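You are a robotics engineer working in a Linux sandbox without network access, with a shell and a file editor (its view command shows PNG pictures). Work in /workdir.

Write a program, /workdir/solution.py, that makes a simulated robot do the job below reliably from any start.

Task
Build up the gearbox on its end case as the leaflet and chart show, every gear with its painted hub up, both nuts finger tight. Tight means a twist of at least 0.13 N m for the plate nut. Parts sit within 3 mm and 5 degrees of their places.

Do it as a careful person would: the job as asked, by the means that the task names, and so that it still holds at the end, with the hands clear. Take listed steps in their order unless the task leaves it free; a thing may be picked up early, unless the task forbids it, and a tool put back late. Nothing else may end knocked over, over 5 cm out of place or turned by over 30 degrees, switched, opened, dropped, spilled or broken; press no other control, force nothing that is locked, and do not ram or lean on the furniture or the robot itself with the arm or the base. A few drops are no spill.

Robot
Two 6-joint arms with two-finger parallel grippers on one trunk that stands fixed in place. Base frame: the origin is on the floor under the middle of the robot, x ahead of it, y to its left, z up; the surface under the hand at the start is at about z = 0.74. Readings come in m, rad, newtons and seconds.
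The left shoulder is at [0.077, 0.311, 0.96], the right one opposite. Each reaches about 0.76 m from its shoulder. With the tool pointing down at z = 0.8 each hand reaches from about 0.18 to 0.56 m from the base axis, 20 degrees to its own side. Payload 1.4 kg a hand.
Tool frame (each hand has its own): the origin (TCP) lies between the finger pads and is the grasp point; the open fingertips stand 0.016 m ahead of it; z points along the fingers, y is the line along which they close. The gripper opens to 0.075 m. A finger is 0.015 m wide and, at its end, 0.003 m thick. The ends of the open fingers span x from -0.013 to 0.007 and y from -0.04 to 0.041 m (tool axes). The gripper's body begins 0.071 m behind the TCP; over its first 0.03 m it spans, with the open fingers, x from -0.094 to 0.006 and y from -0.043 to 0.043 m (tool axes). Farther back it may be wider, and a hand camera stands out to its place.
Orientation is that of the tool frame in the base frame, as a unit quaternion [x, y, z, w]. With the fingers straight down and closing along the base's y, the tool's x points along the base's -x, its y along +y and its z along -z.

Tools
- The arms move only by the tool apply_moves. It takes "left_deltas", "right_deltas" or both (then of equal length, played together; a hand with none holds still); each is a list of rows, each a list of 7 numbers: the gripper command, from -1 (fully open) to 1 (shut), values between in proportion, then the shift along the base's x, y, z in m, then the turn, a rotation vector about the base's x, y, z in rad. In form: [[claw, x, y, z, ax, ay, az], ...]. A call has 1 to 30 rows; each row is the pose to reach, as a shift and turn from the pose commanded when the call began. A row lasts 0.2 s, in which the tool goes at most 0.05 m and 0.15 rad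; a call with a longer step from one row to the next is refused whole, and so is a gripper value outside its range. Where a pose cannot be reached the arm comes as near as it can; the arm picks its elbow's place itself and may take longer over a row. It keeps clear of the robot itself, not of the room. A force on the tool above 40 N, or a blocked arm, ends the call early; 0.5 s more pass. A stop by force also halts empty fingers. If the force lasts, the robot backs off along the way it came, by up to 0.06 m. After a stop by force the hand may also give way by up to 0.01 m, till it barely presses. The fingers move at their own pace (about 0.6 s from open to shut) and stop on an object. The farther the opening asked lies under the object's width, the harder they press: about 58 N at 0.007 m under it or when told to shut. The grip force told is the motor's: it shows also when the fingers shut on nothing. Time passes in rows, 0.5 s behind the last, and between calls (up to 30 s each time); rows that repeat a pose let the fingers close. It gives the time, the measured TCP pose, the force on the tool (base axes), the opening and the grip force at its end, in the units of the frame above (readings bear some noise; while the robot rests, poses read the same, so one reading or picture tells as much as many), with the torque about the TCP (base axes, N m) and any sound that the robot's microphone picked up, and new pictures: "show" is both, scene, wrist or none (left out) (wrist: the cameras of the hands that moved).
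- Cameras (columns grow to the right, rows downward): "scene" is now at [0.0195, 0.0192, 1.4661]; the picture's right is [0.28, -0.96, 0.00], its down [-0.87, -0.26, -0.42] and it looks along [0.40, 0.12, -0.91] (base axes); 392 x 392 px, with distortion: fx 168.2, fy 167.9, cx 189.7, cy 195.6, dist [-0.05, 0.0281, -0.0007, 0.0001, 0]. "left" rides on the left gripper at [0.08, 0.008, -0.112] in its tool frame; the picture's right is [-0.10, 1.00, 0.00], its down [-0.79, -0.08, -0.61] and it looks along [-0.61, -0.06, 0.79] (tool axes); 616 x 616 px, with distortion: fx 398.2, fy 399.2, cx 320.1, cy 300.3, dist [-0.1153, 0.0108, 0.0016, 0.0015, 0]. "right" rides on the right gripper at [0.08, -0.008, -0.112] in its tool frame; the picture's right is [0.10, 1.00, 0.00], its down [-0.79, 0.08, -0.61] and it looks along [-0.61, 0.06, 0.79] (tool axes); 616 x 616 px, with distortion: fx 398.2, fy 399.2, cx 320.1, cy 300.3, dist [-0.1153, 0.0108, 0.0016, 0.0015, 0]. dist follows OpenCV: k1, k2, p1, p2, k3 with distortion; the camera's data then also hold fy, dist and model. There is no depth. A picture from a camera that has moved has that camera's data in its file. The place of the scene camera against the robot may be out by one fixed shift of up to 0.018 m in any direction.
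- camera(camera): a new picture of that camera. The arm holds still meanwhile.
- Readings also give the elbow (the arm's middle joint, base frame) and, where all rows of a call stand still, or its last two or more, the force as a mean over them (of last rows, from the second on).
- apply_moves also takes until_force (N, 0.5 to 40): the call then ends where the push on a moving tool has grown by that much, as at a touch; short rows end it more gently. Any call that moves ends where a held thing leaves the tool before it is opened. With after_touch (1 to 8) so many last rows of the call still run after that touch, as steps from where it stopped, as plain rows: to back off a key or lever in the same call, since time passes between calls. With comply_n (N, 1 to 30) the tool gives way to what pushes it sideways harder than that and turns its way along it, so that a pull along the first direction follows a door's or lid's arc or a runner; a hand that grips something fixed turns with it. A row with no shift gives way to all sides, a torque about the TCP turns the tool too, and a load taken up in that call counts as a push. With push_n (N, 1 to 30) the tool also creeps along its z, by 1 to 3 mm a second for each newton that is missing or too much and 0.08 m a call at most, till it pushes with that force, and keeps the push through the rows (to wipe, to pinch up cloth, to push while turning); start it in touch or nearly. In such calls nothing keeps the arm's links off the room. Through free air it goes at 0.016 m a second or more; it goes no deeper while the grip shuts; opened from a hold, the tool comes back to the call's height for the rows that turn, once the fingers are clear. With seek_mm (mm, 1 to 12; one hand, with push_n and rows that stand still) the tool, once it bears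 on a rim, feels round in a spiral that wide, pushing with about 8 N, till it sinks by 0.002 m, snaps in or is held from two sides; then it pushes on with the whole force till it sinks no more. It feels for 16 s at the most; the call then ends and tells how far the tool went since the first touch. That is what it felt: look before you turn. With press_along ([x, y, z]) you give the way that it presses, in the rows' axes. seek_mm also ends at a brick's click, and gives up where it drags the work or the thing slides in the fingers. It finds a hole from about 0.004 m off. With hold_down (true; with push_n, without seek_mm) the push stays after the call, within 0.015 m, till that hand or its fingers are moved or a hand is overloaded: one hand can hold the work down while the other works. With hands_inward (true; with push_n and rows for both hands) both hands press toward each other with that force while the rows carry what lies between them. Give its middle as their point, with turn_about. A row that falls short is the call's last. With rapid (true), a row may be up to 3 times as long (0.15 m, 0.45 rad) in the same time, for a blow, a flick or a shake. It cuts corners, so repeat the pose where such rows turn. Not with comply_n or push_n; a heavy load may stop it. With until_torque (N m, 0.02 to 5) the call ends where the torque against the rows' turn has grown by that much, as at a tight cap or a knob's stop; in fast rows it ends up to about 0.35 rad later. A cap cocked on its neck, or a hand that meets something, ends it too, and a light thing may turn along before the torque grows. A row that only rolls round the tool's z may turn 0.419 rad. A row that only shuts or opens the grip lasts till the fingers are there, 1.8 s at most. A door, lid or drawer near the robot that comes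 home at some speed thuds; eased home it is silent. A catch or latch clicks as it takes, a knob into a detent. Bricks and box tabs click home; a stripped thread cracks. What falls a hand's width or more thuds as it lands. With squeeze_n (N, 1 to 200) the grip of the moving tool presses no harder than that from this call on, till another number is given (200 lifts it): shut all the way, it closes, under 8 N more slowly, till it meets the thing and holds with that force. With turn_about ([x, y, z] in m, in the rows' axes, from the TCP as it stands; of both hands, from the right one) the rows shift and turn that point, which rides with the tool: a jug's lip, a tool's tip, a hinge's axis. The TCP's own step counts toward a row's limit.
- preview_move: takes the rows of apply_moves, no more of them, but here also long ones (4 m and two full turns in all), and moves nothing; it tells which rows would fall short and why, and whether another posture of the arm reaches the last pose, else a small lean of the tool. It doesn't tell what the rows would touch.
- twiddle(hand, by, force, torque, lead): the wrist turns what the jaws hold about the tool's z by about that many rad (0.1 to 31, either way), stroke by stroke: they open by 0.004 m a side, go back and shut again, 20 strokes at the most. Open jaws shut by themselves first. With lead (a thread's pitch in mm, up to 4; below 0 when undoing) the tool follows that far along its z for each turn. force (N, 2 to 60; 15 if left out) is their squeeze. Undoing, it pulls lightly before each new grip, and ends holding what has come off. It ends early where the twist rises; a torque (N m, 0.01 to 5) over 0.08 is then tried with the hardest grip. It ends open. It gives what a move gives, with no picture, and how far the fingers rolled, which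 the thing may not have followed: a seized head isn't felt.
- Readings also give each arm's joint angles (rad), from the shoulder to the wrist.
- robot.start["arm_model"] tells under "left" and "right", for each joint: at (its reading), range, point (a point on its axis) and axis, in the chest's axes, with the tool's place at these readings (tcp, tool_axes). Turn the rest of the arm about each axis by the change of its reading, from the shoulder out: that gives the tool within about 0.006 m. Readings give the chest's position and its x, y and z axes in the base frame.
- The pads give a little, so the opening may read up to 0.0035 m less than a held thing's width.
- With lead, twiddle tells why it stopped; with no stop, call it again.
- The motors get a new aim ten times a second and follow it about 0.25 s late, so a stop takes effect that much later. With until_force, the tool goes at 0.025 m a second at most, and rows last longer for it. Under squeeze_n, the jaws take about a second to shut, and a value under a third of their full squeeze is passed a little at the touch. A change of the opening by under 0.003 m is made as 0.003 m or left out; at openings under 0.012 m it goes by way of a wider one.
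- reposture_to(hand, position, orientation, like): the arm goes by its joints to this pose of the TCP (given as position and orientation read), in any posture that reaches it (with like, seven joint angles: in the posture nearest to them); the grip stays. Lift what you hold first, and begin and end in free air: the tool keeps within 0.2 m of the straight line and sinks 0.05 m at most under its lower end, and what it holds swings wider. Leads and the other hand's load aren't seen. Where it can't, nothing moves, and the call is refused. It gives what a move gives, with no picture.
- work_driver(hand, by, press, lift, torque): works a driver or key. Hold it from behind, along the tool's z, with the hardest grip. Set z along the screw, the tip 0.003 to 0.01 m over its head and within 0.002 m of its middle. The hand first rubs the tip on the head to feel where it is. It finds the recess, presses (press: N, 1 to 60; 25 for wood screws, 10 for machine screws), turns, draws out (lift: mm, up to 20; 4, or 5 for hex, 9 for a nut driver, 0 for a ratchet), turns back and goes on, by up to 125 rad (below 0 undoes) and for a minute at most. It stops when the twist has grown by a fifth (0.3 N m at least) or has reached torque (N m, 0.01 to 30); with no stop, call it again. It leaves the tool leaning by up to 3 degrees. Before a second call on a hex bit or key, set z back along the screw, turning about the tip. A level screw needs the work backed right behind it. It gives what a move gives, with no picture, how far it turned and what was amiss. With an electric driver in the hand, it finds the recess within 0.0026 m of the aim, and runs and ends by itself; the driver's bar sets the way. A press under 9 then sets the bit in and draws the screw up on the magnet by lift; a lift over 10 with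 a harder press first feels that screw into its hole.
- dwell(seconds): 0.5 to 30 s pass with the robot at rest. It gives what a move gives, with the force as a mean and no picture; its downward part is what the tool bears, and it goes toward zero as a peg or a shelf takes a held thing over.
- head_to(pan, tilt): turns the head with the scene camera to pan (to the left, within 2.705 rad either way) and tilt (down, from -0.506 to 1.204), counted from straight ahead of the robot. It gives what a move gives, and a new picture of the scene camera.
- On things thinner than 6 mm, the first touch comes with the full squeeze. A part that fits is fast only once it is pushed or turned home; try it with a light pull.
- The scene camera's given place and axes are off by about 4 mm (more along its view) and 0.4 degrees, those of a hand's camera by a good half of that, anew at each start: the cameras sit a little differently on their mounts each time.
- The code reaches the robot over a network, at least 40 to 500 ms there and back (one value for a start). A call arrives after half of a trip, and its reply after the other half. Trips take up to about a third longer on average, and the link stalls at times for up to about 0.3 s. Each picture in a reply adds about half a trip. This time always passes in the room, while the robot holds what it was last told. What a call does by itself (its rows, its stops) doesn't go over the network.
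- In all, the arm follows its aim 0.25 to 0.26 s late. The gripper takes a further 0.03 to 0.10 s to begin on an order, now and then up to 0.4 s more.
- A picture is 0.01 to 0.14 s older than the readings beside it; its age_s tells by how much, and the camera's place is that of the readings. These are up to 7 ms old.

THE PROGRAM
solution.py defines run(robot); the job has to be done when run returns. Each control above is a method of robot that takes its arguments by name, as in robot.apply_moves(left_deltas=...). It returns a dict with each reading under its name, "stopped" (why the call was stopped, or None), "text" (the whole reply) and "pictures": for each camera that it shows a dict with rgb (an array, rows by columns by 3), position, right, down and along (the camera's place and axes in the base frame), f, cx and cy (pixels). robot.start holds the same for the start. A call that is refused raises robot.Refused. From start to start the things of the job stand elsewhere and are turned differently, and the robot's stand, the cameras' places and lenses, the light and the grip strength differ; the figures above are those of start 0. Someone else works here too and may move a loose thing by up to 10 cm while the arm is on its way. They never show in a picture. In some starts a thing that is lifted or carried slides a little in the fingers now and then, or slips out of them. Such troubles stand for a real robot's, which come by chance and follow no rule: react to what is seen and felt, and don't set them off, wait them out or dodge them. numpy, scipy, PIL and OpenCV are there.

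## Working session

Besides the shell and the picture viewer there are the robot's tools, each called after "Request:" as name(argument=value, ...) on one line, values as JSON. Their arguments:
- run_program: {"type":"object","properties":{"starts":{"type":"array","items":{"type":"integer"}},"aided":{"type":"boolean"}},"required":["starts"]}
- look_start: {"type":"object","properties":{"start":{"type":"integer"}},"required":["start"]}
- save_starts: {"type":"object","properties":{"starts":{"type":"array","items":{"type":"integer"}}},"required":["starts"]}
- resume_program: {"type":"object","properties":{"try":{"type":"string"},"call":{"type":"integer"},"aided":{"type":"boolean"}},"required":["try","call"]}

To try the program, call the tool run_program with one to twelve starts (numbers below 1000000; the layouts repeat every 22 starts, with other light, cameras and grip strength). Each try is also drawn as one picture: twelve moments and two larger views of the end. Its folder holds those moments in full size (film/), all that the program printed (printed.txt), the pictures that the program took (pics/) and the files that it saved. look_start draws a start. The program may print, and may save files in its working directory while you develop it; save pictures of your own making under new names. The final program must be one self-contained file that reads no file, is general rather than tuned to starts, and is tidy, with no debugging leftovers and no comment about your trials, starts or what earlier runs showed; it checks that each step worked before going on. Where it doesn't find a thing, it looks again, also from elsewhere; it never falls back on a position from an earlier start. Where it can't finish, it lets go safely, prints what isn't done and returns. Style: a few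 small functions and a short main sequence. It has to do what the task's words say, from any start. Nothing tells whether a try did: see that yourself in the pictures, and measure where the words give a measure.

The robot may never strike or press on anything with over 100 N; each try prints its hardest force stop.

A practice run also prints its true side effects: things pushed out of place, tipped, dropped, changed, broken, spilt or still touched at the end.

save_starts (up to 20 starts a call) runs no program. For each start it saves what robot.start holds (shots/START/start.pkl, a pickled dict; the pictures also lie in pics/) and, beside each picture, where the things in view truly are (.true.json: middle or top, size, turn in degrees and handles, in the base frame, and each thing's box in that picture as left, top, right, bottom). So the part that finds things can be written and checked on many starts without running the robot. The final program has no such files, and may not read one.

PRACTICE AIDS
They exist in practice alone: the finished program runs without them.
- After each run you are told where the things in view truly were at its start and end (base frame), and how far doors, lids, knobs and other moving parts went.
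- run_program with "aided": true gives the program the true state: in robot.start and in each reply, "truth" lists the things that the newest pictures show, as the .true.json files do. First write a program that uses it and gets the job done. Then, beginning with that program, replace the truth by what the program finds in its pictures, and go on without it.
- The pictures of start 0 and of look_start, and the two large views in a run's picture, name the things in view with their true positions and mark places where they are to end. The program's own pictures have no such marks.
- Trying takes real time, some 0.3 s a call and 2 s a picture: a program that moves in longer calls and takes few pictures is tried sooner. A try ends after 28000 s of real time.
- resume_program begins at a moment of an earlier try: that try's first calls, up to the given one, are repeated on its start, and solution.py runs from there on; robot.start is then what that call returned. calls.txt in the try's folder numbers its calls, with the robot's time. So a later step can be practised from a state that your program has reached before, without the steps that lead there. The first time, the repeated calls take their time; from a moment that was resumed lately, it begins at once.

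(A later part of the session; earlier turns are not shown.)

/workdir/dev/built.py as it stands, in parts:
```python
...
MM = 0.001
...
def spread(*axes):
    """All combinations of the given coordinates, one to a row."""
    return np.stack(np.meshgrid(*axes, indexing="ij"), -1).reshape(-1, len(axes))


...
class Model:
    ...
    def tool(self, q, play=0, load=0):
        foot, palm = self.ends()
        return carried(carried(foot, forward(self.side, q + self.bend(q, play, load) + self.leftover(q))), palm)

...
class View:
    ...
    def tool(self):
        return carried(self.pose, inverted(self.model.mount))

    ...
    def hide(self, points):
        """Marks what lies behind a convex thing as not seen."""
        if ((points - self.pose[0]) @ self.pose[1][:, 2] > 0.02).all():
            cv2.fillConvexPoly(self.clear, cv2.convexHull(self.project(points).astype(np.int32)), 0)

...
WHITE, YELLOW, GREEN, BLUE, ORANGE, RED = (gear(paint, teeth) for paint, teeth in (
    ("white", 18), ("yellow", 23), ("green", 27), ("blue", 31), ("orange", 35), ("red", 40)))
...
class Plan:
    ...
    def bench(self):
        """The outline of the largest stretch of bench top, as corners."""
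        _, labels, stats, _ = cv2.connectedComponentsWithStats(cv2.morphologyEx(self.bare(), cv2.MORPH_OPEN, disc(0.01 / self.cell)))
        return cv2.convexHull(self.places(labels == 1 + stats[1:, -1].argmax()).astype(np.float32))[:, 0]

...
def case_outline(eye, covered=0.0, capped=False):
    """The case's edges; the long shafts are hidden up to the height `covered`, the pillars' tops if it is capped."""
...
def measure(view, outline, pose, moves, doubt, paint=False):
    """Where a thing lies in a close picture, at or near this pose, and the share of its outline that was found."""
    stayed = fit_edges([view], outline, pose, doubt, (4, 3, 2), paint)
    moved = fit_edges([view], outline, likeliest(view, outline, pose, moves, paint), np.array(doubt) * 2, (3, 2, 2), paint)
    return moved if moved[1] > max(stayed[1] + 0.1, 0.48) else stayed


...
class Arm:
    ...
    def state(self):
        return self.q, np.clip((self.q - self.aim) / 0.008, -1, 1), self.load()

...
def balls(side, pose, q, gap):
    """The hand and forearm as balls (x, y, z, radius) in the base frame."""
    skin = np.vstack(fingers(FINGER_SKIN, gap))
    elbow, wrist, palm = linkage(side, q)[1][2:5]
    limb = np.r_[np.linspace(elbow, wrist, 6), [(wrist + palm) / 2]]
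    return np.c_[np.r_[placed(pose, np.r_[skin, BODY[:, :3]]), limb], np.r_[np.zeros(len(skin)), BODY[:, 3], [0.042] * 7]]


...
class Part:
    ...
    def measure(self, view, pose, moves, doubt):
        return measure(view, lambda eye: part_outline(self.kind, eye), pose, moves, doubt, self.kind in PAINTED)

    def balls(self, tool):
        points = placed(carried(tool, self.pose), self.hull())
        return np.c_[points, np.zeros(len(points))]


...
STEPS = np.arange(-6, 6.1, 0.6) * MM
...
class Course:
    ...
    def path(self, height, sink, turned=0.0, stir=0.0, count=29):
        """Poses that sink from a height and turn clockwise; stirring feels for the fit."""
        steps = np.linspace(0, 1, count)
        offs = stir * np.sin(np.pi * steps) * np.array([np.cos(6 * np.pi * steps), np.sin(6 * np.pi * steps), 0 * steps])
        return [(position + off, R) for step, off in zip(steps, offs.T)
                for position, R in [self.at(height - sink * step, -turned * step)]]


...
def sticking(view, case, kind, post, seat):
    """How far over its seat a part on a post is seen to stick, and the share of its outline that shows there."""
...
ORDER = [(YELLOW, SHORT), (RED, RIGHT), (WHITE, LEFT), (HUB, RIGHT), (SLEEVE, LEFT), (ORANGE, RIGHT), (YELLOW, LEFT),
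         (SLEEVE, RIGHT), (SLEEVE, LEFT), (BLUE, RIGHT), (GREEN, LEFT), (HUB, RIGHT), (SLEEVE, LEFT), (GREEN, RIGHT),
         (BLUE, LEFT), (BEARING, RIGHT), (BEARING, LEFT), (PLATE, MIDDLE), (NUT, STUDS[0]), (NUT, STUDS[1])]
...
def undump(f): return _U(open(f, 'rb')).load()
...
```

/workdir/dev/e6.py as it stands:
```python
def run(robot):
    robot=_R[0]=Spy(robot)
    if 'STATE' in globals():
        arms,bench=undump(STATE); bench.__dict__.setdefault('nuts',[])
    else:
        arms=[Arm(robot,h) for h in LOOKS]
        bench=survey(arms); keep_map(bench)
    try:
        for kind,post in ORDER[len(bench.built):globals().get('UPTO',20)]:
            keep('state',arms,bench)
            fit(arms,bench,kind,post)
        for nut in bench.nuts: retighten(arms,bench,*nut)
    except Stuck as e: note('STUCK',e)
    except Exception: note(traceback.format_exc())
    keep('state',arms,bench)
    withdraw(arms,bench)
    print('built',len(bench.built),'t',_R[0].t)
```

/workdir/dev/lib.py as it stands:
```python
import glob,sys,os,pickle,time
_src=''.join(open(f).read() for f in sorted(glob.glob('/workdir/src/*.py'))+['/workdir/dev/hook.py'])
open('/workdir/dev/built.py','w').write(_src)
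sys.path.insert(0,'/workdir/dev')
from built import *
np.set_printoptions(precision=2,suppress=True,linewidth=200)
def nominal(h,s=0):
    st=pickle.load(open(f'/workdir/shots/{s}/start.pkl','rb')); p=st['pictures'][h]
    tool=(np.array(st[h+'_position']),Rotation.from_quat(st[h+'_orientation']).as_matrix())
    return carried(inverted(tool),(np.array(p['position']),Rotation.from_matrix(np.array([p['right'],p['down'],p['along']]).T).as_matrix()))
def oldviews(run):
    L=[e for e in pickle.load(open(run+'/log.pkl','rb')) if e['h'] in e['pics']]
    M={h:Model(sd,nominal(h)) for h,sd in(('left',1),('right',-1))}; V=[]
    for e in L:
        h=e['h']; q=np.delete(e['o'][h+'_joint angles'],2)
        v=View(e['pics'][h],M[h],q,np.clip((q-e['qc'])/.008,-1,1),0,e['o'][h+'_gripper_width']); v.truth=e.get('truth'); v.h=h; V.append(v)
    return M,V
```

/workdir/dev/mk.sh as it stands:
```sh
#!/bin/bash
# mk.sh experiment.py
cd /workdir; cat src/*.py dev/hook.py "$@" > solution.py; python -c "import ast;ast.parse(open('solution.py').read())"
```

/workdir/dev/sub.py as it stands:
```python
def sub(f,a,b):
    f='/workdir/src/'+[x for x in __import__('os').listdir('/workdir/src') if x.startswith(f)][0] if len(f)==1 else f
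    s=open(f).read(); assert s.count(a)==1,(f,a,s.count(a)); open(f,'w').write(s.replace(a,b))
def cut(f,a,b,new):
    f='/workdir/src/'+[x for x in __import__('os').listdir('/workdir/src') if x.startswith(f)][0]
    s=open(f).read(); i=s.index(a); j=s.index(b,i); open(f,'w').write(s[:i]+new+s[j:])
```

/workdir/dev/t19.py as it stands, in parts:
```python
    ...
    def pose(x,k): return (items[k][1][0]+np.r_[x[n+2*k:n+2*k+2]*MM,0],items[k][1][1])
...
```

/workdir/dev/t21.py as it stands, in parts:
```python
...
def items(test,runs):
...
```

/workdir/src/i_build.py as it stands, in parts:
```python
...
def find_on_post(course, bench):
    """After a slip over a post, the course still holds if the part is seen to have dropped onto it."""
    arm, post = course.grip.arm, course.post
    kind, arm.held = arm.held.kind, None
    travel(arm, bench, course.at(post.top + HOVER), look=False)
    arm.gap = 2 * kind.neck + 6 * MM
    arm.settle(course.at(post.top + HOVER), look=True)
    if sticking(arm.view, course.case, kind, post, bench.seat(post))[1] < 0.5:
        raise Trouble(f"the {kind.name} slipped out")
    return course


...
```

```bash
cd /workdir && cat > dev/t65.py <<'E'
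import sys; sys.path.insert(0,'/workdir/dev')
from lib import *
import built; built.keep=lambda *a:None
import collections
D=collections.defaultdict(list)
for run in sorted(glob.glob('/workdir/runs/053_start*')):
    S=sorted(glob.glob(run+'/k*state.pkl')); ks=[int(s[-13:-10]) for s in S]
    for f in sorted(glob.glob(run+'/k*over.pkl')):
        k=int(f[-12:-9]); i=sum(x<k for x in ks)-1
        if i>=18: continue
        kind,post=ORDER[i]
        seat=post.foot+sum(a.height for a,b in ORDER[:i] if b is post)
        view,held,case,_=undump(f)
        view.hide(held.balls(view.tool())[:,:3])
        shifts = spread(STEPS, STEPS, STEPS[2::4], [0], [0], [0]) @ block_diag(view.pose[1], np.eye(3)).T
        case,_=measure(view, lambda eye: case_outline(eye, _, False), case, shifts, [1.5 * MM] * 3 + [0.002] * 3)
        h,s=sticking(view,case,kind,post,seat)
        D[i,kind.name].append((round(s,2),round(h*1e3)))
for k,v in D.items(): print(k,[(float(a),b) for a,b in sorted(v)[::-1][:5]])
E
python dev/t65.py; python dev/ov.py 2 110 2 runs/057_start71/k07*_after.pkl runs/057_start71/k0[12]*_after.pkl
```

```text
(0, 'yellow gear') [(0.79, 43), (0.58, 41), (0.5, 39), (0.04, 0), (0.04, 0)]
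(1, 'red gear') [(0.0, 0), (0.0, 0), (0.0, 0), (0.0, 0), (0.0, 0)]
(2, 'white gear') [(0.5, 0), (0.5, 0), (0.44, 0), (0.43, 0), (0.41, 0)]
(3, 'brass hub') [(0.27, 0), (0.24, 0), (0.24, 0), (0.24, 0), (0.23, 0)]
(4, 'sleeve') [(0.71, -11), (0.65, 0), (0.55, -10), (0.52, 0), (0.52, -10)]
(5, 'orange gear') [(0.18, 1), (0.17, 1), (0.15, 0), (0.15, 0), (0.15, 0)]
(6, 'yellow gear') [(0.04, 0), (0.04, 0), (0.04, 0), (0.02, 0), (0.02, 0)]
(7, 'sleeve') [(0.71, -10), (0.6, -11), (0.58, -10), (0.58, -11), (0.57, -10)]
(8, 'sleeve') [(0.65, -10), (0.65, -11), (0.63, -9), (0.61, -10), (0.61, -10)]
(9, 'blue gear') [(0.15, 0), (0.13, -1), (0.11, 0), (0.09, 0), (0.09, 0)]
(10, 'green gear') [(0.13, 0), (0.13, 0), (0.09, 0), (0.09, 0), (0.09, 0)]
(11, 'brass hub') [(0.28, 0), (0.28, -1), (0.27, 1), (0.27, 0), (0.27, 0)]
(12, 'sleeve') [(0.71, -10), (0.61, -10), (0.58, -11), (0.48, -9), (0.45, 0)]
(13, 'green gear') [(0.17, 0), (0.14, 0), (0.14, 0), (0.13, 0), (0.11, 0)]
(14, 'blue gear') [(0.2, 1), (0.16, 0), (0.15, 0), (0.11, 1), (0.11, 0)]
(15, 'bearing') [(0.38, 0), (0.35, 0), (0.3, -1), (0.29, 0), (0.29, -1)]
(16, 'bearing') [(0.33, 0), (0.3, 0), (0.25, 0), (0.24, -1), (0.22, 0)]
(17, 'plate') [(0.48, 0), (0.39, 0), (0.38, 0), (0.38, -1), (0.31, 0)]
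```

View /workdir/pics/m.png

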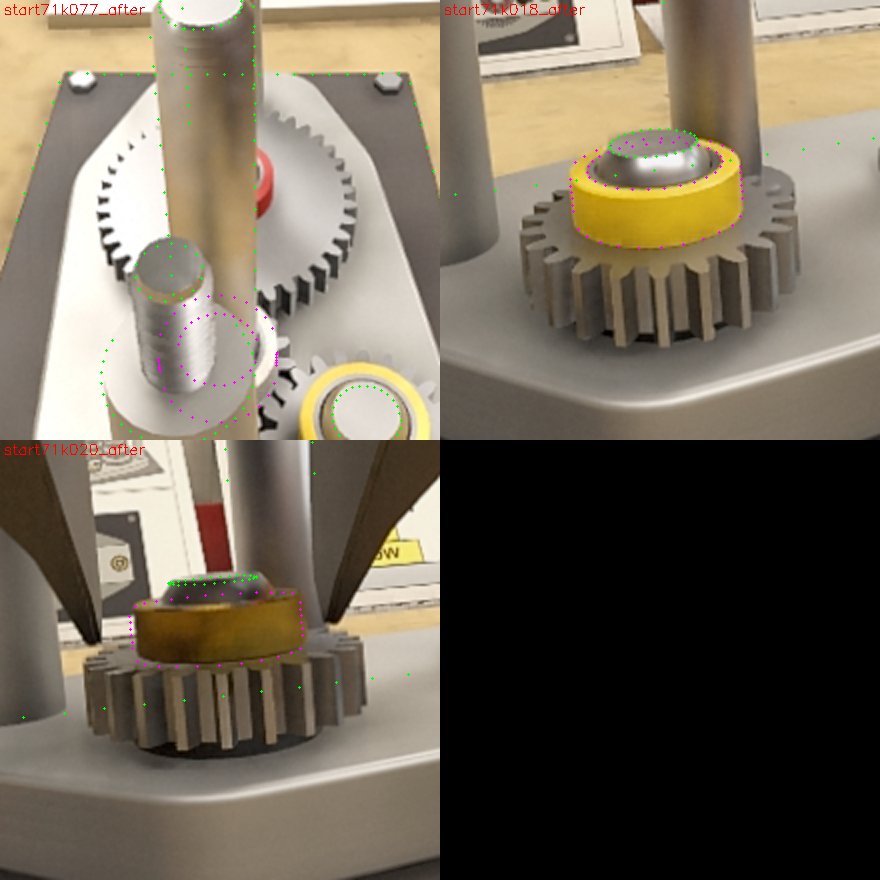

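```bash
cd /workdir/dev && python - <<'E'
from sub import *
sub('i','''    if sticking(arm.view, course.case, kind, post, bench.seat(post))[1] < 0.5:
''','''    high, share = sticking(arm.view, course.case, kind, post, bench.seat(post))
    if high < -5 * MM or share < (0.3 if kind is WHITE else 0.5):
''')
E
cd /workdir; dev/mk.sh dev/e6.py; cp -r src src_058
```

```text
(no output)
```

Request:
run_program(starts=[80,81,82,83,84,85,88,89,90,91,92,94])

```text
start 80: the program ran to its end; ended at 1671 s after 656 calls; force stops 0; side effects: none; picture: runs/058_start80/film.png
truly, at the start (base frame, m): eighteen tooth gear middle [0.714, 0.285, 0.75], turned 37.0 degrees; forty tooth gear middle [0.642, 0.503, 0.75], turned -93.0 degrees; twenty-three tooth gear middle [0.513, 0.491, 0.75], turned -81.0 degrees; spacer sleeve middle [0.357, 0.096, 0.745], turned 117.0 degrees; synchro hub middle [0.641, -0.197, 0.745], turned -115.0 degrees; twenty-three tooth gear middle [0.382, 0.28, 0.75], turned 19.0 degrees; thirty-five tooth gear middle [0.392, 0.398, 0.75], turned -64.0 degrees; spacer sleeve middle [0.434, -0.137, 0.745], turned 130.0 degrees; spacer sleeve middle [0.617, -0.019, 0.745], turned -125.0 degrees; twenty-seven tooth gear middle [0.441, 0.498, 0.75], turned 88.0 degrees; thirty-one tooth gear middle [0.493, 0.397, 0.75], turned 95.0 degrees; spacer sleeve middle [0.345, -0.107, 0.745], turned 76.0 degrees; synchro hub middle [0.353, 0.002, 0.745], turned 42.0 degrees; thirty-one tooth gear middle [0.664, 0.141, 0.75], turned 150.0 degrees; twenty-seven tooth gear middle [0.551, 0.308, 0.75], turned 138.0 degrees; sealed bearing middle [0.527, -0.44, 0.746], turned 159.0 degrees
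truly, at the end (base frame, m): eighteen tooth gear middle [0.5, 0.139, 0.78], turned 19.0 degrees; forty tooth gear middle [0.5, 0.081, 0.78], turned -109.0 degrees; twenty-three tooth gear middle [0.465, 0.16, 0.78], turned -117.0 degrees; synchro hub middle [0.5, 0.08, 0.855], turned -77.0 degrees; twenty-three tooth gear middle [0.5, 0.139, 0.81], turned 10.0 degrees; thirty-five tooth gear middle [0.5, 0.081, 0.81], turned -77.0 degrees; twenty-seven tooth gear middle [0.5, 0.139, 0.84], turned 17.0 degrees; thirty-one tooth gear middle [0.5, 0.081, 0.84], turned 77.0 degrees; synchro hub middle [0.5, 0.081, 0.795], turned 17.0 degrees; thirty-one tooth gear middle [0.5, 0.139, 0.87], turned 160.0 degrees; twenty-seven tooth gear middle [0.5, 0.081, 0.87], turned 111.0 degrees; sealed bearing middle [0.5, 0.081, 0.886], turned -125.0 degrees; sealed bearing middle [0.5, 0.139, 0.886], turned 177.0 degrees; bearing plate middle [0.5, 0.109, 0.888], turned 90.0 degrees; plate nut middle [0.5, 0.018, 0.899], turned 45.0 degrees; plate nut middle [0.5, 0.202, 0.899], turned -112.0 degrees
Trying again: the red gear is not where it seemed to be
Trying again: the bearing cannot be brought to its place in this hold
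built 20 t 1671.2

start 81: the program ran to its end; ended at 1708 s after 644 calls; force stops 0; side effects: none; picture: runs/058_start81/film.png
truly, at the start (base frame, m): eighteen tooth gear middle [0.548, 0.486, 0.75], turned 29.0 degrees; forty tooth gear middle [0.526, 0.64, 0.75], turned 20.0 degrees; twenty-three tooth gear middle [0.4, 0.579, 0.75], turned -46.0 degrees; spacer sleeve middle [0.239, 0.19, 0.745], turned 25.0 degrees; synchro hub middle [0.418, -0.247, 0.745], turned 81.0 degrees; twenty-three tooth gear middle [0.271, 0.315, 0.75], turned 145.0 degrees; thirty-five tooth gear middle [0.305, 0.519, 0.75], turned 150.0 degrees; spacer sleeve middle [0.618, -0.051, 0.745], turned -52.0 degrees; spacer sleeve middle [0.355, -0.177, 0.745], turned -161.0 degrees; thirty-one tooth gear middle [0.421, 0.489, 0.75], turned 106.0 degrees; spacer sleeve middle [0.296, -0.047, 0.745], turned -122.0 degrees; synchro hub middle [0.559, 0.158, 0.745], turned -73.0 degrees; thirty-one tooth gear middle [0.52, 0.262, 0.75], turned -131.0 degrees; twenty-seven tooth gear middle [0.468, 0.383, 0.75], turned -106.0 degrees; sealed bearing middle [0.291, -0.253, 0.746], turned -45.0 degrees; sealed bearing middle [0.54, 0.079, 0.746], turned 121.0 degrees
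truly, at the end (base frame, m): eighteen tooth gear middle [0.4, 0.239, 0.78], turned 6.0 degrees; forty tooth gear middle [0.4, 0.181, 0.78], turned -12.0 degrees; twenty-three tooth gear middle [0.365, 0.259, 0.78], turned -118.0 degrees; twenty-three tooth gear middle [0.4, 0.239, 0.81], turned 78.0 degrees; thirty-five tooth gear middle [0.4, 0.181, 0.81], turned 100.0 degrees; twenty-seven tooth gear middle [0.4, 0.239, 0.84], turned 170.0 degrees; thirty-one tooth gear middle [0.4, 0.181, 0.84], turned 72.0 degrees; thirty-one tooth gear middle [0.4, 0.239, 0.87], turned -99.0 degrees; twenty-seven tooth gear middle [0.4, 0.181, 0.87], turned -138.0 degrees; sealed bearing middle [0.4, 0.239, 0.886], turned -11.0 degrees; sealed bearing middle [0.4, 0.181, 0.886], turned 97.0 degrees; bearing plate middle [0.4, 0.21, 0.888], turned 90.0 degrees; plate nut middle [0.4, 0.118, 0.899], turned -48.0 degrees; plate nut middle [0.4, 0.302, 0.899], turned 19.0 degrees
  ! 41 stopped in row 10 (left hand): the held thing left the tool; the commanded pose is now the
Trying again: the red gear slipped out
  ! 105 stopped in row 6 (left hand): the held thing left the tool; the commanded pose is now the 
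Trying again: the orange gear slipped out
Trying again: the brass hub cannot be brought to its place in this hold
built 20 t 1708.0

start 82: the program ran to its end; ended at 1654 s after 644 calls; force stops 0; side effects: none; picture: runs/058_start82/film.png
truly, at the start (base frame, m): eighteen tooth gear middle [0.59, 0.435, 0.75], turned -164.0 degrees; twenty-three tooth gear middle [0.415, 0.53, 0.75], turned -46.0 degrees; spacer sleeve middle [0.389, -0.283, 0.745], turned -34.0 degrees; synchro hub middle [0.616, 0.088, 0.745], turned 7.0 degrees; twenty-three tooth gear middle [0.376, 0.407, 0.75], turned -2.0 degrees; thirty-five tooth gear middle [0.319, 0.485, 0.75], turned -6.0 degrees; spacer sleeve middle [0.226, -0.045, 0.745], turned 67.0 degrees; spacer sleeve middle [0.382, -0.092, 0.745], turned -175.0 degrees; twenty-seven tooth gear middle [0.33, 0.616, 0.75], turned 98.0 degrees; thirty-one tooth gear middle [0.499, 0.503, 0.75], turned 106.0 degrees; spacer sleeve middle [0.553, -0.031, 0.745], turned 101.0 degrees; synchro hub middle [0.435, -0.189, 0.745], turned 67.0 degrees; twenty-seven tooth gear middle [0.466, 0.411, 0.75], turned 175.0 degrees; sealed bearing middle [0.255, -0.242, 0.746], turned 40.0 degrees; sealed bearing middle [0.564, -0.153, 0.746], turned -55.0 degrees; bearing plate middle [0.372, 0.014, 0.745], turned -7.0 degrees
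truly, at the end (base frame, m): eighteen tooth gear middle [0.4, 0.239, 0.78], turned 178.0 degrees; forty tooth gear middle [0.4, 0.181, 0.78], turned 76.0 degrees; twenty-three tooth gear middle [0.364, 0.259, 0.78], turned -103.0 degrees; twenty-three tooth gear middle [0.4, 0.239, 0.81], turned -26.0 degrees; thirty-five tooth gear middle [0.4, 0.181, 0.81], turned -55.0 degrees; twenty-seven tooth gear middle [0.4, 0.181, 0.87], turned 27.0 degrees; thirty-one tooth gear middle [0.4, 0.181, 0.84], turned 74.0 degrees; synchro hub middle [0.4, 0.181, 0.855], turned 56.0 degrees; thirty-one tooth gear middle [0.4, 0.239, 0.87], turned -46.0 degrees; twenty-seven tooth gear middle [0.4, 0.239, 0.84], turned 126.0 degrees; sealed bearing middle [0.4, 0.239, 0.886], turned 26.0 degrees; sealed bearing middle [0.4, 0.181, 0.886], turned -18.0 degrees; bearing plate middle [0.399, 0.21, 0.888], turned 90.0 degrees; plate nut middle [0.4, 0.302, 0.899], turned -162.0 degrees; plate nut middle [0.4, 0.118, 0.899], turned -8.0 degrees
Trying again: the yellow gear is not where it seemed to be
built 20 t 1654.4

start 83: the program ran to its end; ended at 1683 s after 658 calls; force stops 0; side effects: none; picture: runs/058_start83/film.png
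truly, at the start (base frame, m): eighteen tooth gear middle [0.575, 0.537, 0.75], turned -24.0 degrees; forty tooth gear middle [0.567, 0.678, 0.75], turned -105.0 degrees; twenty-three tooth gear middle [0.451, 0.639, 0.75], turned -52.0 degrees; spacer sleeve middle [0.56, -0.085, 0.745], turned -105.0 degrees; synchro hub middle [0.357, -0.117, 0.745], turned -104.0 degrees; twenty-three tooth gear middle [0.298, 0.396, 0.75], turned -171.0 degrees; thirty-five tooth gear middle [0.345, 0.484, 0.75], turned 21.0 degrees; spacer sleeve middle [0.416, -0.198, 0.745], turned 11.0 degrees; spacer sleeve middle [0.671, -0.147, 0.745], turned -130.0 degrees; twenty-seven tooth gear middle [0.353, 0.619, 0.75], turned 68.0 degrees; thirty-one tooth gear middle [0.642, 0.433, 0.75], turned 2.0 degrees; spacer sleeve middle [0.561, -0.303, 0.745], turned 89.0 degrees; synchro hub middle [0.465, -0.106, 0.745], turned 110.0 degrees; thirty-one tooth gear middle [0.587, 0.192, 0.75], turned -159.0 degrees; twenty-seven tooth gear middle [0.499, 0.451, 0.75], turned -174.0 degrees; sealed bearing middle [0.624, -0.065, 0.746], turned -108.0 degrees
truly, at the end (base frame, m): eighteen tooth gear middle [0.45, 0.239, 0.78], turned -57.0 degrees; forty tooth gear middle [0.45, 0.181, 0.78], turned -150.0 degrees; twenty-three tooth gear middle [0.415, 0.259, 0.78], turned -91.0 degrees; synchro hub middle [0.45, 0.181, 0.795], turned -125.0 degrees; twenty-three tooth gear middle [0.45, 0.239, 0.81], turned 121.0 degrees; thirty-five tooth gear middle [0.45, 0.181, 0.81], turned -13.0 degrees; twenty-seven tooth gear middle [0.45, 0.239, 0.84], turned -3.0 degrees; thirty-one tooth gear middle [0.45, 0.239, 0.87], turned -12.0 degrees; synchro hub middle [0.45, 0.181, 0.855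], turned 100.0 degrees; thirty-one tooth gear middle [0.45, 0.181, 0.84], turned -127.0 degrees; twenty-seven tooth gear middle [0.45, 0.181, 0.87], turned 152.0 degrees; sealed bearing middle [0.45, 0.239, 0.886], turned -69.0 degrees; sealed bearing middle [0.45, 0.181, 0.886], turned 148.0 degrees; bearing plate middle [0.45, 0.21, 0.888], turned -90.0 degrees; plate nut middle [0.45, 0.302, 0.899], turned 141.0 degrees; plate nut middle [0.45, 0.118, 0.899], turned -5.0 degrees
Trying again: the yellow gear was not gripped well
  ! 209 stopped in row 8 (right hand): the held thing left the tool; the commanded pose is now the
Trying again: the sleeve slipped out
  ! 246 stopped in row 10 (left hand): the held thing left the tool; the commanded pose is now the
Trying again: the green gear slipped out
built 20 t 1682.8

start 84: the program ran to its end; ended at 1468 s after 529 calls; force stops 0; side effects: none; picture: runs/058_start84/film.png
truly, at the start (base frame, m): eighteen tooth gear middle [0.59, 0.433, 0.75], turned -26.0 degrees; forty tooth gear middle [0.605, 0.581, 0.75], turned -48.0 degrees; twenty-three tooth gear middle [0.478, 0.558, 0.75], turned 110.0 degrees; spacer sleeve middle [0.348, -0.048, 0.745], turned 43.0 degrees; synchro hub middle [0.404, -0.197, 0.745], turned 14.0 degrees; twenty-three tooth gear middle [0.392, 0.339, 0.75], turned -150.0 degrees; thirty-five tooth gear middle [0.391, 0.439, 0.75], turned -153.0 degrees; spacer sleeve middle [0.687, 0.058, 0.745], turned 80.0 degrees; spacer sleeve middle [0.543, -0.166, 0.745], turned -167.0 degrees; twenty-seven tooth gear middle [0.376, 0.582, 0.75], turned 81.0 degrees; thirty-one tooth gear middle [0.493, 0.469, 0.75], turned 86.0 degrees; spacer sleeve middle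 [0.358, -0.128, 0.745], turned -76.0 degrees; synchro hub middle [0.311, 0.085, 0.745], turned 55.0 degrees; thirty-one tooth gear middle [0.687, 0.204, 0.75], turned 74.0 degrees; twenty-seven tooth gear middle [0.501, 0.384, 0.75], turned 164.0 degrees; sealed bearing middle [0.654, -0.057, 0.746], turned -9.0 degrees
truly, at the end (base frame, m): eighteen tooth gear middle [0.5, 0.189, 0.78], turned -54.0 degrees; forty tooth gear middle [0.5, 0.131, 0.78], turned -67.0 degrees; twenty-three tooth gear middle [0.465, 0.209, 0.78], turned 79.0 degrees; synchro hub middle [0.5, 0.131, 0.855], turned 3.0 degrees; twenty-three tooth gear middle [0.5, 0.189, 0.81], turned -167.0 degrees; thirty-five tooth gear middle [0.5, 0.131, 0.81], turned -165.0 degrees; twenty-seven tooth gear middle [0.5, 0.189, 0.84], turned 11.0 degrees; thirty-one tooth gear middle [0.5, 0.131, 0.84], turned 58.0 degrees; synchro hub middle [0.5, 0.131, 0.795], turned 24.0 degrees; thirty-one tooth gear middle [0.5, 0.189, 0.87], turned 68.0 degrees; twenty-seven tooth gear middle [0.5, 0.131, 0.87], turned 132.0 degrees; sealed bearing middle [0.5, 0.131, 0.886], turned 32.0 degrees; sealed bearing middle [0.5, 0.189, 0.886], turned 90.0 degrees; bearing plate middle [0.623, 0.16, 0.75], turned 107.0 degrees; plate nut middle [0.384, -0.361, 0.747], turned -41.0 degrees; plate nut middle [0.431, -0.102, 0.747], turned -88.0 degrees
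  ! 41 stopped in row 6 (left hand): the held thing left the tool; the commanded pose is now the 
Trying again: the red gear slipped out
  ! 162 stopped in row 7 (left hand): the held thing left the tool; the commanded pose is now the 
Trying again: the sleeve slipped out
Trying again: the left arm has no free way
Trying again: the left arm has no free way
  ! 273 stopped in row 8 (left hand): the held thing left the tool; the commanded pose is now the 
Trying again: the blue gear slipped out
  ! 357 stopped in row 5 (left hand): the held thing left the tool; the commanded pose is now the 
Trying again: the bearing slipped out
  ! 404 stopped in row 9 (left hand): the held thing left the tool; the commanded pose is now the 
Trying again: the plate slipped out
Trying again: the plate is not where it seemed to be
Trying again: the plate is not where it seemed to be
Trying again: the plate is not where it seemed to be
Trying again: the plate is not where it seemed to be
Trying again: the plate is not where it seemed to be
Trying again: the plate is not where it seemed to be
Trying again: the plate is not where it seemed to be
Trying again: the plate is not where it seemed to be
Trying again: the plate is not where it seemed to be
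Trying again: the plate is not where it seemed to be
Trying again: the plate is not where it seemed to be
Trying again: the plate is not where it seemed to be
Trying again: the plate is not where it seemed to be
Trying again: the plate is not where it seemed to be
Trying again: the plate is not where it seemed to be
Trying again: the plate is not where it seemed to be
Trying again: the plate is not where it seemed to be
STUCK the plate cannot be brought to its place
built 17 t 1468.1

start 85: the program ran to its end; ended at 1563 s after 645 calls; force stops 0; side effects: none; picture: runs/058_start85/film.png
truly, at the start (base frame, m): eighteen tooth gear middle [0.524, 0.38, 0.75], turned -89.0 degrees; forty tooth gear middle [0.507, 0.71, 0.75], turned 48.0 degrees; twenty-three tooth gear middle [0.396, 0.602, 0.75], turned -66.0 degrees; spacer sleeve middle [0.523, -0.068, 0.745], turned 99.0 degrees; synchro hub middle [0.584, -0.175, 0.745], turned 110.0 degrees; twenty-three tooth gear middle [0.304, 0.401, 0.75], turned -11.0 degrees; thirty-five tooth gear middle [0.291, 0.492, 0.75], turned 34.0 degrees; spacer sleeve middle [0.25, -0.267, 0.745], turned 133.0 degrees; twenty-seven tooth gear middle [0.303, 0.597, 0.75], turned 81.0 degrees; thirty-one tooth gear middle [0.425, 0.495, 0.75], turned 103.0 degrees; spacer sleeve middle [0.516, -0.014, 0.745], turned -86.0 degrees; synchro hub middle [0.566, 0.092, 0.745], turned 4.0 degrees; thirty-one tooth gear middle [0.552, 0.307, 0.75], turned -8.0 degrees; twenty-seven tooth gear middle [0.439, 0.399, 0.75], turned -176.0 degrees; sealed bearing middle [0.33, -0.128, 0.746], turned -148.0 degrees; sealed bearing middle [0.35, -0.244, 0.746], turned -26.0 degrees
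truly, at the end (base frame, m): eighteen tooth gear middle [0.4, 0.239, 0.78], turned -106.0 degrees; forty tooth gear middle [0.4, 0.181, 0.78], turned 12.0 degrees; twenty-three tooth gear middle [0.365, 0.259, 0.78], turned -106.0 degrees; synchro hub middle [0.4, 0.181, 0.855], turned 105.0 degrees; twenty-three tooth gear middle [0.4, 0.239, 0.81], turned -50.0 degrees; thirty-five tooth gear middle [0.401, 0.181, 0.81], turned -10.0 degrees; twenty-seven tooth gear middle [0.4, 0.239, 0.84], turned 0.0 degrees; thirty-one tooth gear middle [0.4, 0.181, 0.84], turned 73.0 degrees; synchro hub middle [0.4, 0.181, 0.795], turned -48.0 degrees; thirty-one tooth gear middle [0.4, 0.239, 0.87], turned -11.0 degrees; twenty-seven tooth gear middle [0.4, 0.181, 0.87], turned 152.0 degrees; sealed bearing middle [0.4, 0.181, 0.886], turned -110.0 degrees; sealed bearing middle [0.4, 0.239, 0.886], turned 65.0 degrees; bearing plate middle [0.4, 0.209, 0.888], turned -90.0 degrees; plate nut middle [0.4, 0.302, 0.899], turned 79.0 degrees; plate nut middle [0.4, 0.118, 0.899], turned -66.0 degrees
Trying again: the brass hub cannot be brought to its place in this hold
Trying again: the brass hub was not gripped well
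built 20 t 1562.6

start 88: the program ran to its end; ended at 1587 s after 595 calls; force stops 0; side effects: none; picture: runs/058_start88/film.png
truly, at the start (base frame, m): eighteen tooth gear middle [0.594, 0.49, 0.75], turned -88.0 degrees; forty tooth gear middle [0.47, 0.716, 0.75], turned -24.0 degrees; twenty-three tooth gear middle [0.406, 0.601, 0.75], turned -47.0 degrees; spacer sleeve middle [0.394, -0.055, 0.745], turned -145.0 degrees; synchro hub middle [0.575, -0.233, 0.745], turned -58.0 degrees; twenty-three tooth gear middle [0.26, 0.323, 0.75], turned 103.0 degrees; thirty-five tooth gear middle [0.306, 0.508, 0.75], turned 41.0 degrees; spacer sleeve middle [0.267, -0.258, 0.745], turned 68.0 degrees; spacer sleeve middle [0.394, -0.133, 0.745], turned 134.0 degrees; twenty-seven tooth gear middle [0.291, 0.631, 0.75], turned 57.0 degrees; thirty-one tooth gear middle [0.414, 0.49, 0.75], turned 100.0 degrees; spacer sleeve middle [0.258, 0.039, 0.745], turned 49.0 degrees; synchro hub middle [0.26, -0.166, 0.745], turned -34.0 degrees; thirty-one tooth gear middle [0.566, 0.388, 0.75], turned 22.0 degrees; twenty-seven tooth gear middle [0.436, 0.395, 0.75], turned 158.0 degrees; sealed bearing middle [0.361, -0.214, 0.746], turned -64.0 degrees
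truly, at the end (base frame, m): eighteen tooth gear middle [0.4, 0.238, 0.78], turned 169.0 degrees; forty tooth gear middle [0.4, 0.181, 0.78], turned -57.0 degrees; twenty-three tooth gear middle [0.365, 0.259, 0.78], turned -86.0 degrees; synchro hub middle [0.4, 0.181, 0.855], turned -11.0 degrees; twenty-three tooth gear middle [0.4, 0.239, 0.81], turned 168.0 degrees; thirty-five tooth gear middle [0.4, 0.181, 0.81], turned 6.0 degrees; twenty-seven tooth gear middle [0.4, 0.239, 0.84], turned -22.0 degrees; thirty-one tooth gear middle [0.4, 0.181, 0.84], turned 77.0 degrees; thirty-one tooth gear middle [0.4, 0.239, 0.87], turned 2.0 degrees; twenty-seven tooth gear middle [0.4, 0.181, 0.87], turned 125.0 degrees; sealed bearing middle [0.4, 0.181, 0.886], turned -39.0 degrees; sealed bearing middle [0.4, 0.239, 0.886], turned -41.0 degrees; bearing plate middle [0.4, 0.21, 0.888], turned 90.0 degrees; plate nut middle [0.4, 0.302, 0.899], turned -47.0 degrees; plate nut middle [0.4, 0.118, 0.899], turned -9.0 degrees
built 20 t 1587.1

start 89: the program ran to its end; ended at 1627 s after 665 calls; force stops 0; side effects: none; picture: runs/058_start89/film.png
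truly, at the start (base frame, m): forty tooth gear middle [0.624, 0.552, 0.75], turned -16.0 degrees; twenty-three tooth gear middle [0.475, 0.555, 0.75], turned 100.0 degrees; spacer sleeve middle [0.714, -0.192, 0.745], turned 141.0 degrees; synchro hub middle [0.494, -0.241, 0.745], turned 75.0 degrees; twenty-three tooth gear middle [0.369, 0.268, 0.75], turned 17.0 degrees; thirty-five tooth gear middle [0.373, 0.4, 0.75], turned 39.0 degrees; spacer sleeve middle [0.376, -0.207, 0.745], turned -38.0 degrees; spacer sleeve middle [0.569, -0.254, 0.745], turned -171.0 degrees; twenty-seven tooth gear middle [0.387, 0.526, 0.75], turned -144.0 degrees; thirty-one tooth gear middle [0.479, 0.413, 0.75], turned 104.0 degrees; spacer sleeve middle [0.594, -0.148, 0.745], turned 4.0 degrees; synchro hub middle [0.424, -0.426, 0.745], turned 41.0 degrees; thirty-one tooth gear middle [0.592, 0.335, 0.75], turned 85.0 degrees; twenty-seven tooth gear middle [0.5, 0.327, 0.75], turned 175.0 degrees; sealed bearing middle [0.358, -0.088, 0.746], turned 63.0 degrees; sealed bearing middle [0.565, -0.431, 0.746], turned -31.0 degrees
truly, at the end (base frame, m): eighteen tooth gear middle [0.5, 0.139, 0.78], turned -129.0 degrees; forty tooth gear middle [0.5, 0.081, 0.78], turned -30.0 degrees; twenty-three tooth gear middle [0.465, 0.159, 0.78], turned 63.0 degrees; synchro hub middle [0.5, 0.081, 0.795], turned 129.0 degrees; twenty-three tooth gear middle [0.5, 0.139, 0.81], turned 27.0 degrees; thirty-five tooth gear middle [0.5, 0.081, 0.81], turned 32.0 degrees; spacer sleeve middle [0.5, 0.139, 0.795], turned 28.0 degrees; twenty-seven tooth gear middle [0.5, 0.081, 0.87], turned 161.0 degrees; thirty-one tooth gear middle [0.5, 0.081, 0.84], turned 83.0 degrees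; synchro hub middle [0.5, 0.081, 0.855], turned 106.0 degrees; thirty-one tooth gear middle [0.5, 0.139, 0.87], turned 63.0 degrees; twenty-seven tooth gear middle [0.5, 0.139, 0.84], turned 138.0 degrees; sealed bearing middle [0.5, 0.081, 0.886], turned 90.0 degrees; sealed bearing middle [0.5, 0.139, 0.886], turned 48.0 degrees; bearing plate middle [0.5, 0.11, 0.888], turned 90.0 degrees; plate nut middle [0.5, 0.202, 0.899], turned 64.0 degrees
  ! 308 stopped in row 9 (right hand): the held thing left the tool; the commanded pose is now the
built 20 t 1626.9

start 90: the program ran to its end; ended at 1526 s after 650 calls; force stops 0; side effects: none; picture: runs/058_start90/film.png
truly, at the start (base frame, m): eighteen tooth gear middle [0.667, 0.381, 0.75], turned -109.0 degrees; forty tooth gear middle [0.604, 0.468, 0.75], turned -90.0 degrees; twenty-three tooth gear middle [0.479, 0.456, 0.75], turned 66.0 degrees; twenty-three tooth gear middle [0.365, 0.173, 0.75], turned -6.0 degrees; thirty-five tooth gear middle [0.394, 0.353, 0.75], turned 41.0 degrees; spacer sleeve middle [0.351, -0.268, 0.745], turned -160.0 degrees; spacer sleeve middle [0.472, -0.351, 0.745], turned 68.0 degrees; twenty-seven tooth gear middle [0.357, 0.456, 0.75], turned 75.0 degrees; thirty-one tooth gear middle [0.556, 0.362, 0.75], turned 88.0 degrees; spacer sleeve middle [0.341, -0.051, 0.745], turned 70.0 degrees; synchro hub middle [0.633, -0.268, 0.745], turned -98.0 degrees; thirty-one tooth gear middle [0.687, 0.209, 0.75], turned -39.0 degrees; twenty-seven tooth gear middle [0.578, 0.244, 0.75], turned 155.0 degrees; sealed bearing middle [0.409, -0.352, 0.746], turned 149.0 degrees; sealed bearing middle [0.45, -0.23, 0.746], turned 84.0 degrees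; bearing plate middle [0.467, -0.133, 0.745], turned 11.0 degrees
truly, at the end (base frame, m): eighteen tooth gear middle [0.5, 0.089, 0.78], turned -119.0 degrees; forty tooth gear middle [0.5, 0.031, 0.78], turned -107.0 degrees; twenty-three tooth gear middle [0.465, 0.109, 0.78], turned 28.0 degrees; synchro hub middle [0.5, 0.031, 0.795], turned -122.0 degrees; twenty-three tooth gear middle [0.5, 0.089, 0.81], turned 12.0 degrees; thirty-five tooth gear middle [0.5, 0.031, 0.81], turned 30.0 degrees; twenty-seven tooth gear middle [0.5, 0.031, 0.87], turned 16.0 degrees; thirty-one tooth gear middle [0.5, 0.031, 0.84], turned 71.0 degrees; synchro hub middle [0.5, 0.03, 0.855], turned -56.0 degrees; thirty-one tooth gear middle [0.5, 0.089, 0.87], turned -56.0 degrees; twenty-seven tooth gear middle [0.5, 0.089, 0.84], turned 135.0 degrees; sealed bearing middle [0.5, 0.089, 0.886], turned -160.0 degrees; sealed bearing middle [0.5, 0.03, 0.886], turned 112.0 degrees; bearing plate middle [0.5, 0.059, 0.888], turned 90.0 degrees; plate nut middle [0.5, -0.032, 0.899], turned 49.0 degrees; plate nut middle [0.5, 0.152, 0.899], turned 162.0 degrees
Trying again: the sleeve cannot be brought to its place in this hold
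built 20 t 1525.5

start 91: the program ran to its end; ended at 1812 s after 683 calls; force stops 0; side effects: none; picture: runs/058_start91/film.png
truly, at the start (base frame, m): eighteen tooth gear middle [0.677, 0.279, 0.75], turned -100.0 degrees; forty tooth gear middle [0.609, 0.517, 0.75], turned 58.0 degrees; twenty-three tooth gear middle [0.499, 0.561, 0.75], turned -61.0 degrees; spacer sleeve middle [0.496, -0.074, 0.745], turned 110.0 degrees; synchro hub middle [0.531, -0.258, 0.745], turned -105.0 degrees; twenty-three tooth gear middle [0.434, 0.281, 0.75], turned -118.0 degrees; thirty-five tooth gear middle [0.401, 0.377, 0.75], turned 33.0 degrees; spacer sleeve middle [0.356, -0.102, 0.745], turned 82.0 degrees; spacer sleeve middle [0.358, 0.043, 0.745], turned 150.0 degrees; twenty-seven tooth gear middle [0.384, 0.479, 0.75], turned 57.0 degrees; thirty-one tooth gear middle [0.558, 0.402, 0.75], turned 116.0 degrees; spacer sleeve middle [0.355, -0.383, 0.745], turned 8.0 degrees; synchro hub middle [0.529, -0.37, 0.745], turned -134.0 degrees; thirty-one tooth gear middle [0.692, 0.157, 0.75], turned -165.0 degrees; twenty-seven tooth gear middle [0.569, 0.303, 0.75], turned 174.0 degrees; sealed bearing middle [0.381, -0.226, 0.746], turned -178.0 degrees
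truly, at the end (base frame, m): eighteen tooth gear middle [0.5, 0.139, 0.78], turned -109.0 degrees; forty tooth gear middle [0.5, 0.081, 0.78], turned 34.0 degrees; twenty-three tooth gear middle [0.5, 0.139, 0.81], turned -97.0 degrees; synchro hub middle [0.5, 0.081, 0.855], turned -64.0 degrees; twenty-three tooth gear middle [0.464, 0.159, 0.78], turned -120.0 degrees; thirty-five tooth gear middle [0.5, 0.081, 0.81], turned 22.0 degrees; spacer sleeve middle [0.5, 0.139, 0.795], turned 125.0 degrees; twenty-seven tooth gear middle [0.5, 0.081, 0.87], turned 1.0 degrees; thirty-one tooth gear middle [0.5, 0.08, 0.84], turned 100.0 degrees; synchro hub middle [0.5, 0.081, 0.795], turned -109.0 degrees; thirty-one tooth gear middle [0.5, 0.139, 0.87], turned -166.0 degrees; twenty-seven tooth gear middle [0.5, 0.139, 0.84], turned 146.0 degrees; sealed bearing middle [0.5, 0.08, 0.886], turned -146.0 degrees; sealed bearing middle [0.5, 0.139, 0.886], turned 120.0 degrees; bearing plate middle [0.5, 0.11, 0.888], turned 90.0 degrees; plate nut middle [0.5, 0.018, 0.899], turned 167.0 degrees
Trying again: the brass hub cannot be brought to its place in this hold
Trying again: the brass hub cannot be brought to its place in this hold
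Trying again: the blue gear was not gripped well
built 20 t 1812.3

start 92: the program ran to its end; ended at 1569 s after 646 calls; force stops 0; side effects: none; picture: runs/058_start92/film.png
truly, at the start (base frame, m): eighteen tooth gear middle [0.67, 0.36, 0.75], turned 179.0 degrees; forty tooth gear middle [0.593, 0.623, 0.75], turned 120.0 degrees; twenty-three tooth gear middle [0.403, 0.645, 0.75], turned -18.0 degrees; spacer sleeve middle [0.306, 0.113, 0.745], turned 47.0 degrees; synchro hub middle [0.542, -0.314, 0.745], turned -178.0 degrees; twenty-three tooth gear middle [0.3, 0.371, 0.75], turned 53.0 degrees; thirty-five tooth gear middle [0.334, 0.507, 0.75], turned 138.0 degrees; spacer sleeve middle [0.517, -0.2, 0.745], turned -11.0 degrees; twenty-seven tooth gear middle [0.324, 0.642, 0.75], turned 81.0 degrees; thirty-one tooth gear middle [0.451, 0.489, 0.75], turned 84.0 degrees; spacer sleeve middle [0.378, -0.09, 0.745], turned -139.0 degrees; synchro hub middle [0.314, -0.201, 0.745], turned -173.0 degrees; thirty-one tooth gear middle [0.594, 0.247, 0.75], turned 168.0 degrees; twenty-seven tooth gear middle [0.501, 0.388, 0.75], turned -104.0 degrees; sealed bearing middle [0.342, -0.28, 0.746], turned -89.0 degrees; sealed bearing middle [0.443, -0.094, 0.746], turned -126.0 degrees
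truly, at the end (base frame, m): eighteen tooth gear middle [0.45, 0.239, 0.78], turned 168.0 degrees; forty tooth gear middle [0.45, 0.181, 0.78], turned 100.0 degrees; twenty-three tooth gear middle [0.414, 0.259, 0.78], turned -63.0 degrees; twenty-three tooth gear middle [0.45, 0.239, 0.81], turned 14.0 degrees; thirty-five tooth gear middle [0.45, 0.181, 0.81], turned 99.0 degrees; twenty-seven tooth gear middle [0.45, 0.239, 0.84], turned -4.0 degrees; thirty-one tooth gear middle [0.45, 0.181, 0.84], turned 48.0 degrees; synchro hub middle [0.45, 0.181, 0.855], turned -164.0 degrees; thirty-one tooth gear middle [0.45, 0.239, 0.87], turned -173.0 degrees; twenty-seven tooth gear middle [0.45, 0.181, 0.87], turned -134.0 degrees; sealed bearing middle [0.45, 0.239, 0.886], turned -37.0 degrees; sealed bearing middle [0.45, 0.181, 0.886], turned -96.0 degrees; bearing plate middle [0.45, 0.21, 0.888], turned -90.0 degrees; plate nut middle [0.45, 0.302, 0.899], turned -162.0 degrees; plate nut middle [0.45, 0.118, 0.899], turned -126.0 degrees
Trying again: the yellow gear was not gripped well
  ! 229 stopped in row 23 (right hand): the held thing left the tool; the commanded pose is now th
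Trying again: the sleeve slipped out
built 20 t 1569.2

start 94: the program ran to its end; ended at 1533 s after 581 calls; force stops 1, the hardest at 51 N; side effects: none; picture: runs/058_start94/film.png
truly, at the start (base frame, m): eighteen tooth gear middle [0.442, 0.552, 0.75], turned 156.0 degrees; forty tooth gear middle [0.282, 0.72, 0.75], turned -113.0 degrees; twenty-three tooth gear middle [0.356, 0.512, 0.75], turned 105.0 degrees; spacer sleeve middle [0.55, 0.099, 0.745], turned 18.0 degrees; twenty-three tooth gear middle [0.272, 0.348, 0.75], turned 20.0 degrees; thirty-five tooth gear middle [0.255, 0.498, 0.75], turned -69.0 degrees; spacer sleeve middle [0.303, -0.096, 0.745], turned 84.0 degrees; spacer sleeve middle [0.259, -0.168, 0.745], turned 173.0 degrees; twenty-seven tooth gear middle [0.321, 0.613, 0.75], turned 100.0 degrees; thirty-one tooth gear middle [0.53, 0.396, 0.75], turned 64.0 degrees; spacer sleeve middle [0.612, -0.127, 0.745], turned -158.0 degrees; synchro hub middle [0.492, -0.094, 0.745], turned 109.0 degrees; thirty-one tooth gear middle [0.56, 0.174, 0.75], turned 21.0 degrees; twenty-seven tooth gear middle [0.421, 0.43, 0.75], turned 133.0 degrees; sealed bearing middle [0.481, -0.174, 0.746], turned -3.0 degrees; sealed bearing middle [0.572, -0.193, 0.746], turned -7.0 degrees
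truly, at the end (base frame, m): eighteen tooth gear middle [0.4, 0.239, 0.78], turned 114.0 degrees; forty tooth gear middle [0.4, 0.181, 0.78], turned -166.0 degrees; twenty-three tooth gear middle [0.365, 0.26, 0.78], turned 55.0 degrees; synchro hub middle [0.4, 0.181, 0.855], turned -28.0 degrees; twenty-three tooth gear middle [0.4, 0.239, 0.81], turned -39.0 degrees; thirty-five tooth gear middle [0.4, 0.181, 0.81], turned -134.0 degrees; twenty-seven tooth gear middle [0.4, 0.239, 0.84], turned 18.0 degrees; thirty-one tooth gear middle [0.4, 0.181, 0.84], turned 52.0 degrees; synchro hub middle [0.4, 0.181, 0.795], turned 77.0 degrees; thirty-one tooth gear middle [0.4, 0.239, 0.87], turned 40.0 degrees; twenty-seven tooth gear middle [0.4, 0.181, 0.87], turned 96.0 degrees; sealed bearing middle [0.4, 0.239, 0.886], turned 19.0 degrees; sealed bearing middle [0.4, 0.181, 0.886], turned 36.0 degrees; bearing plate middle [0.4, 0.21, 0.888], turned -90.0 degrees; plate nut middle [0.4, 0.118, 0.899], turned 111.0 degrees; plate nut middle [0.4, 0.302, 0.899], turned 79.0 degrees
  ! 109 stopped in row 2 (left hand): the force on the tool passed its limit at 51 N (the readings
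built 20 t 1533.0
```

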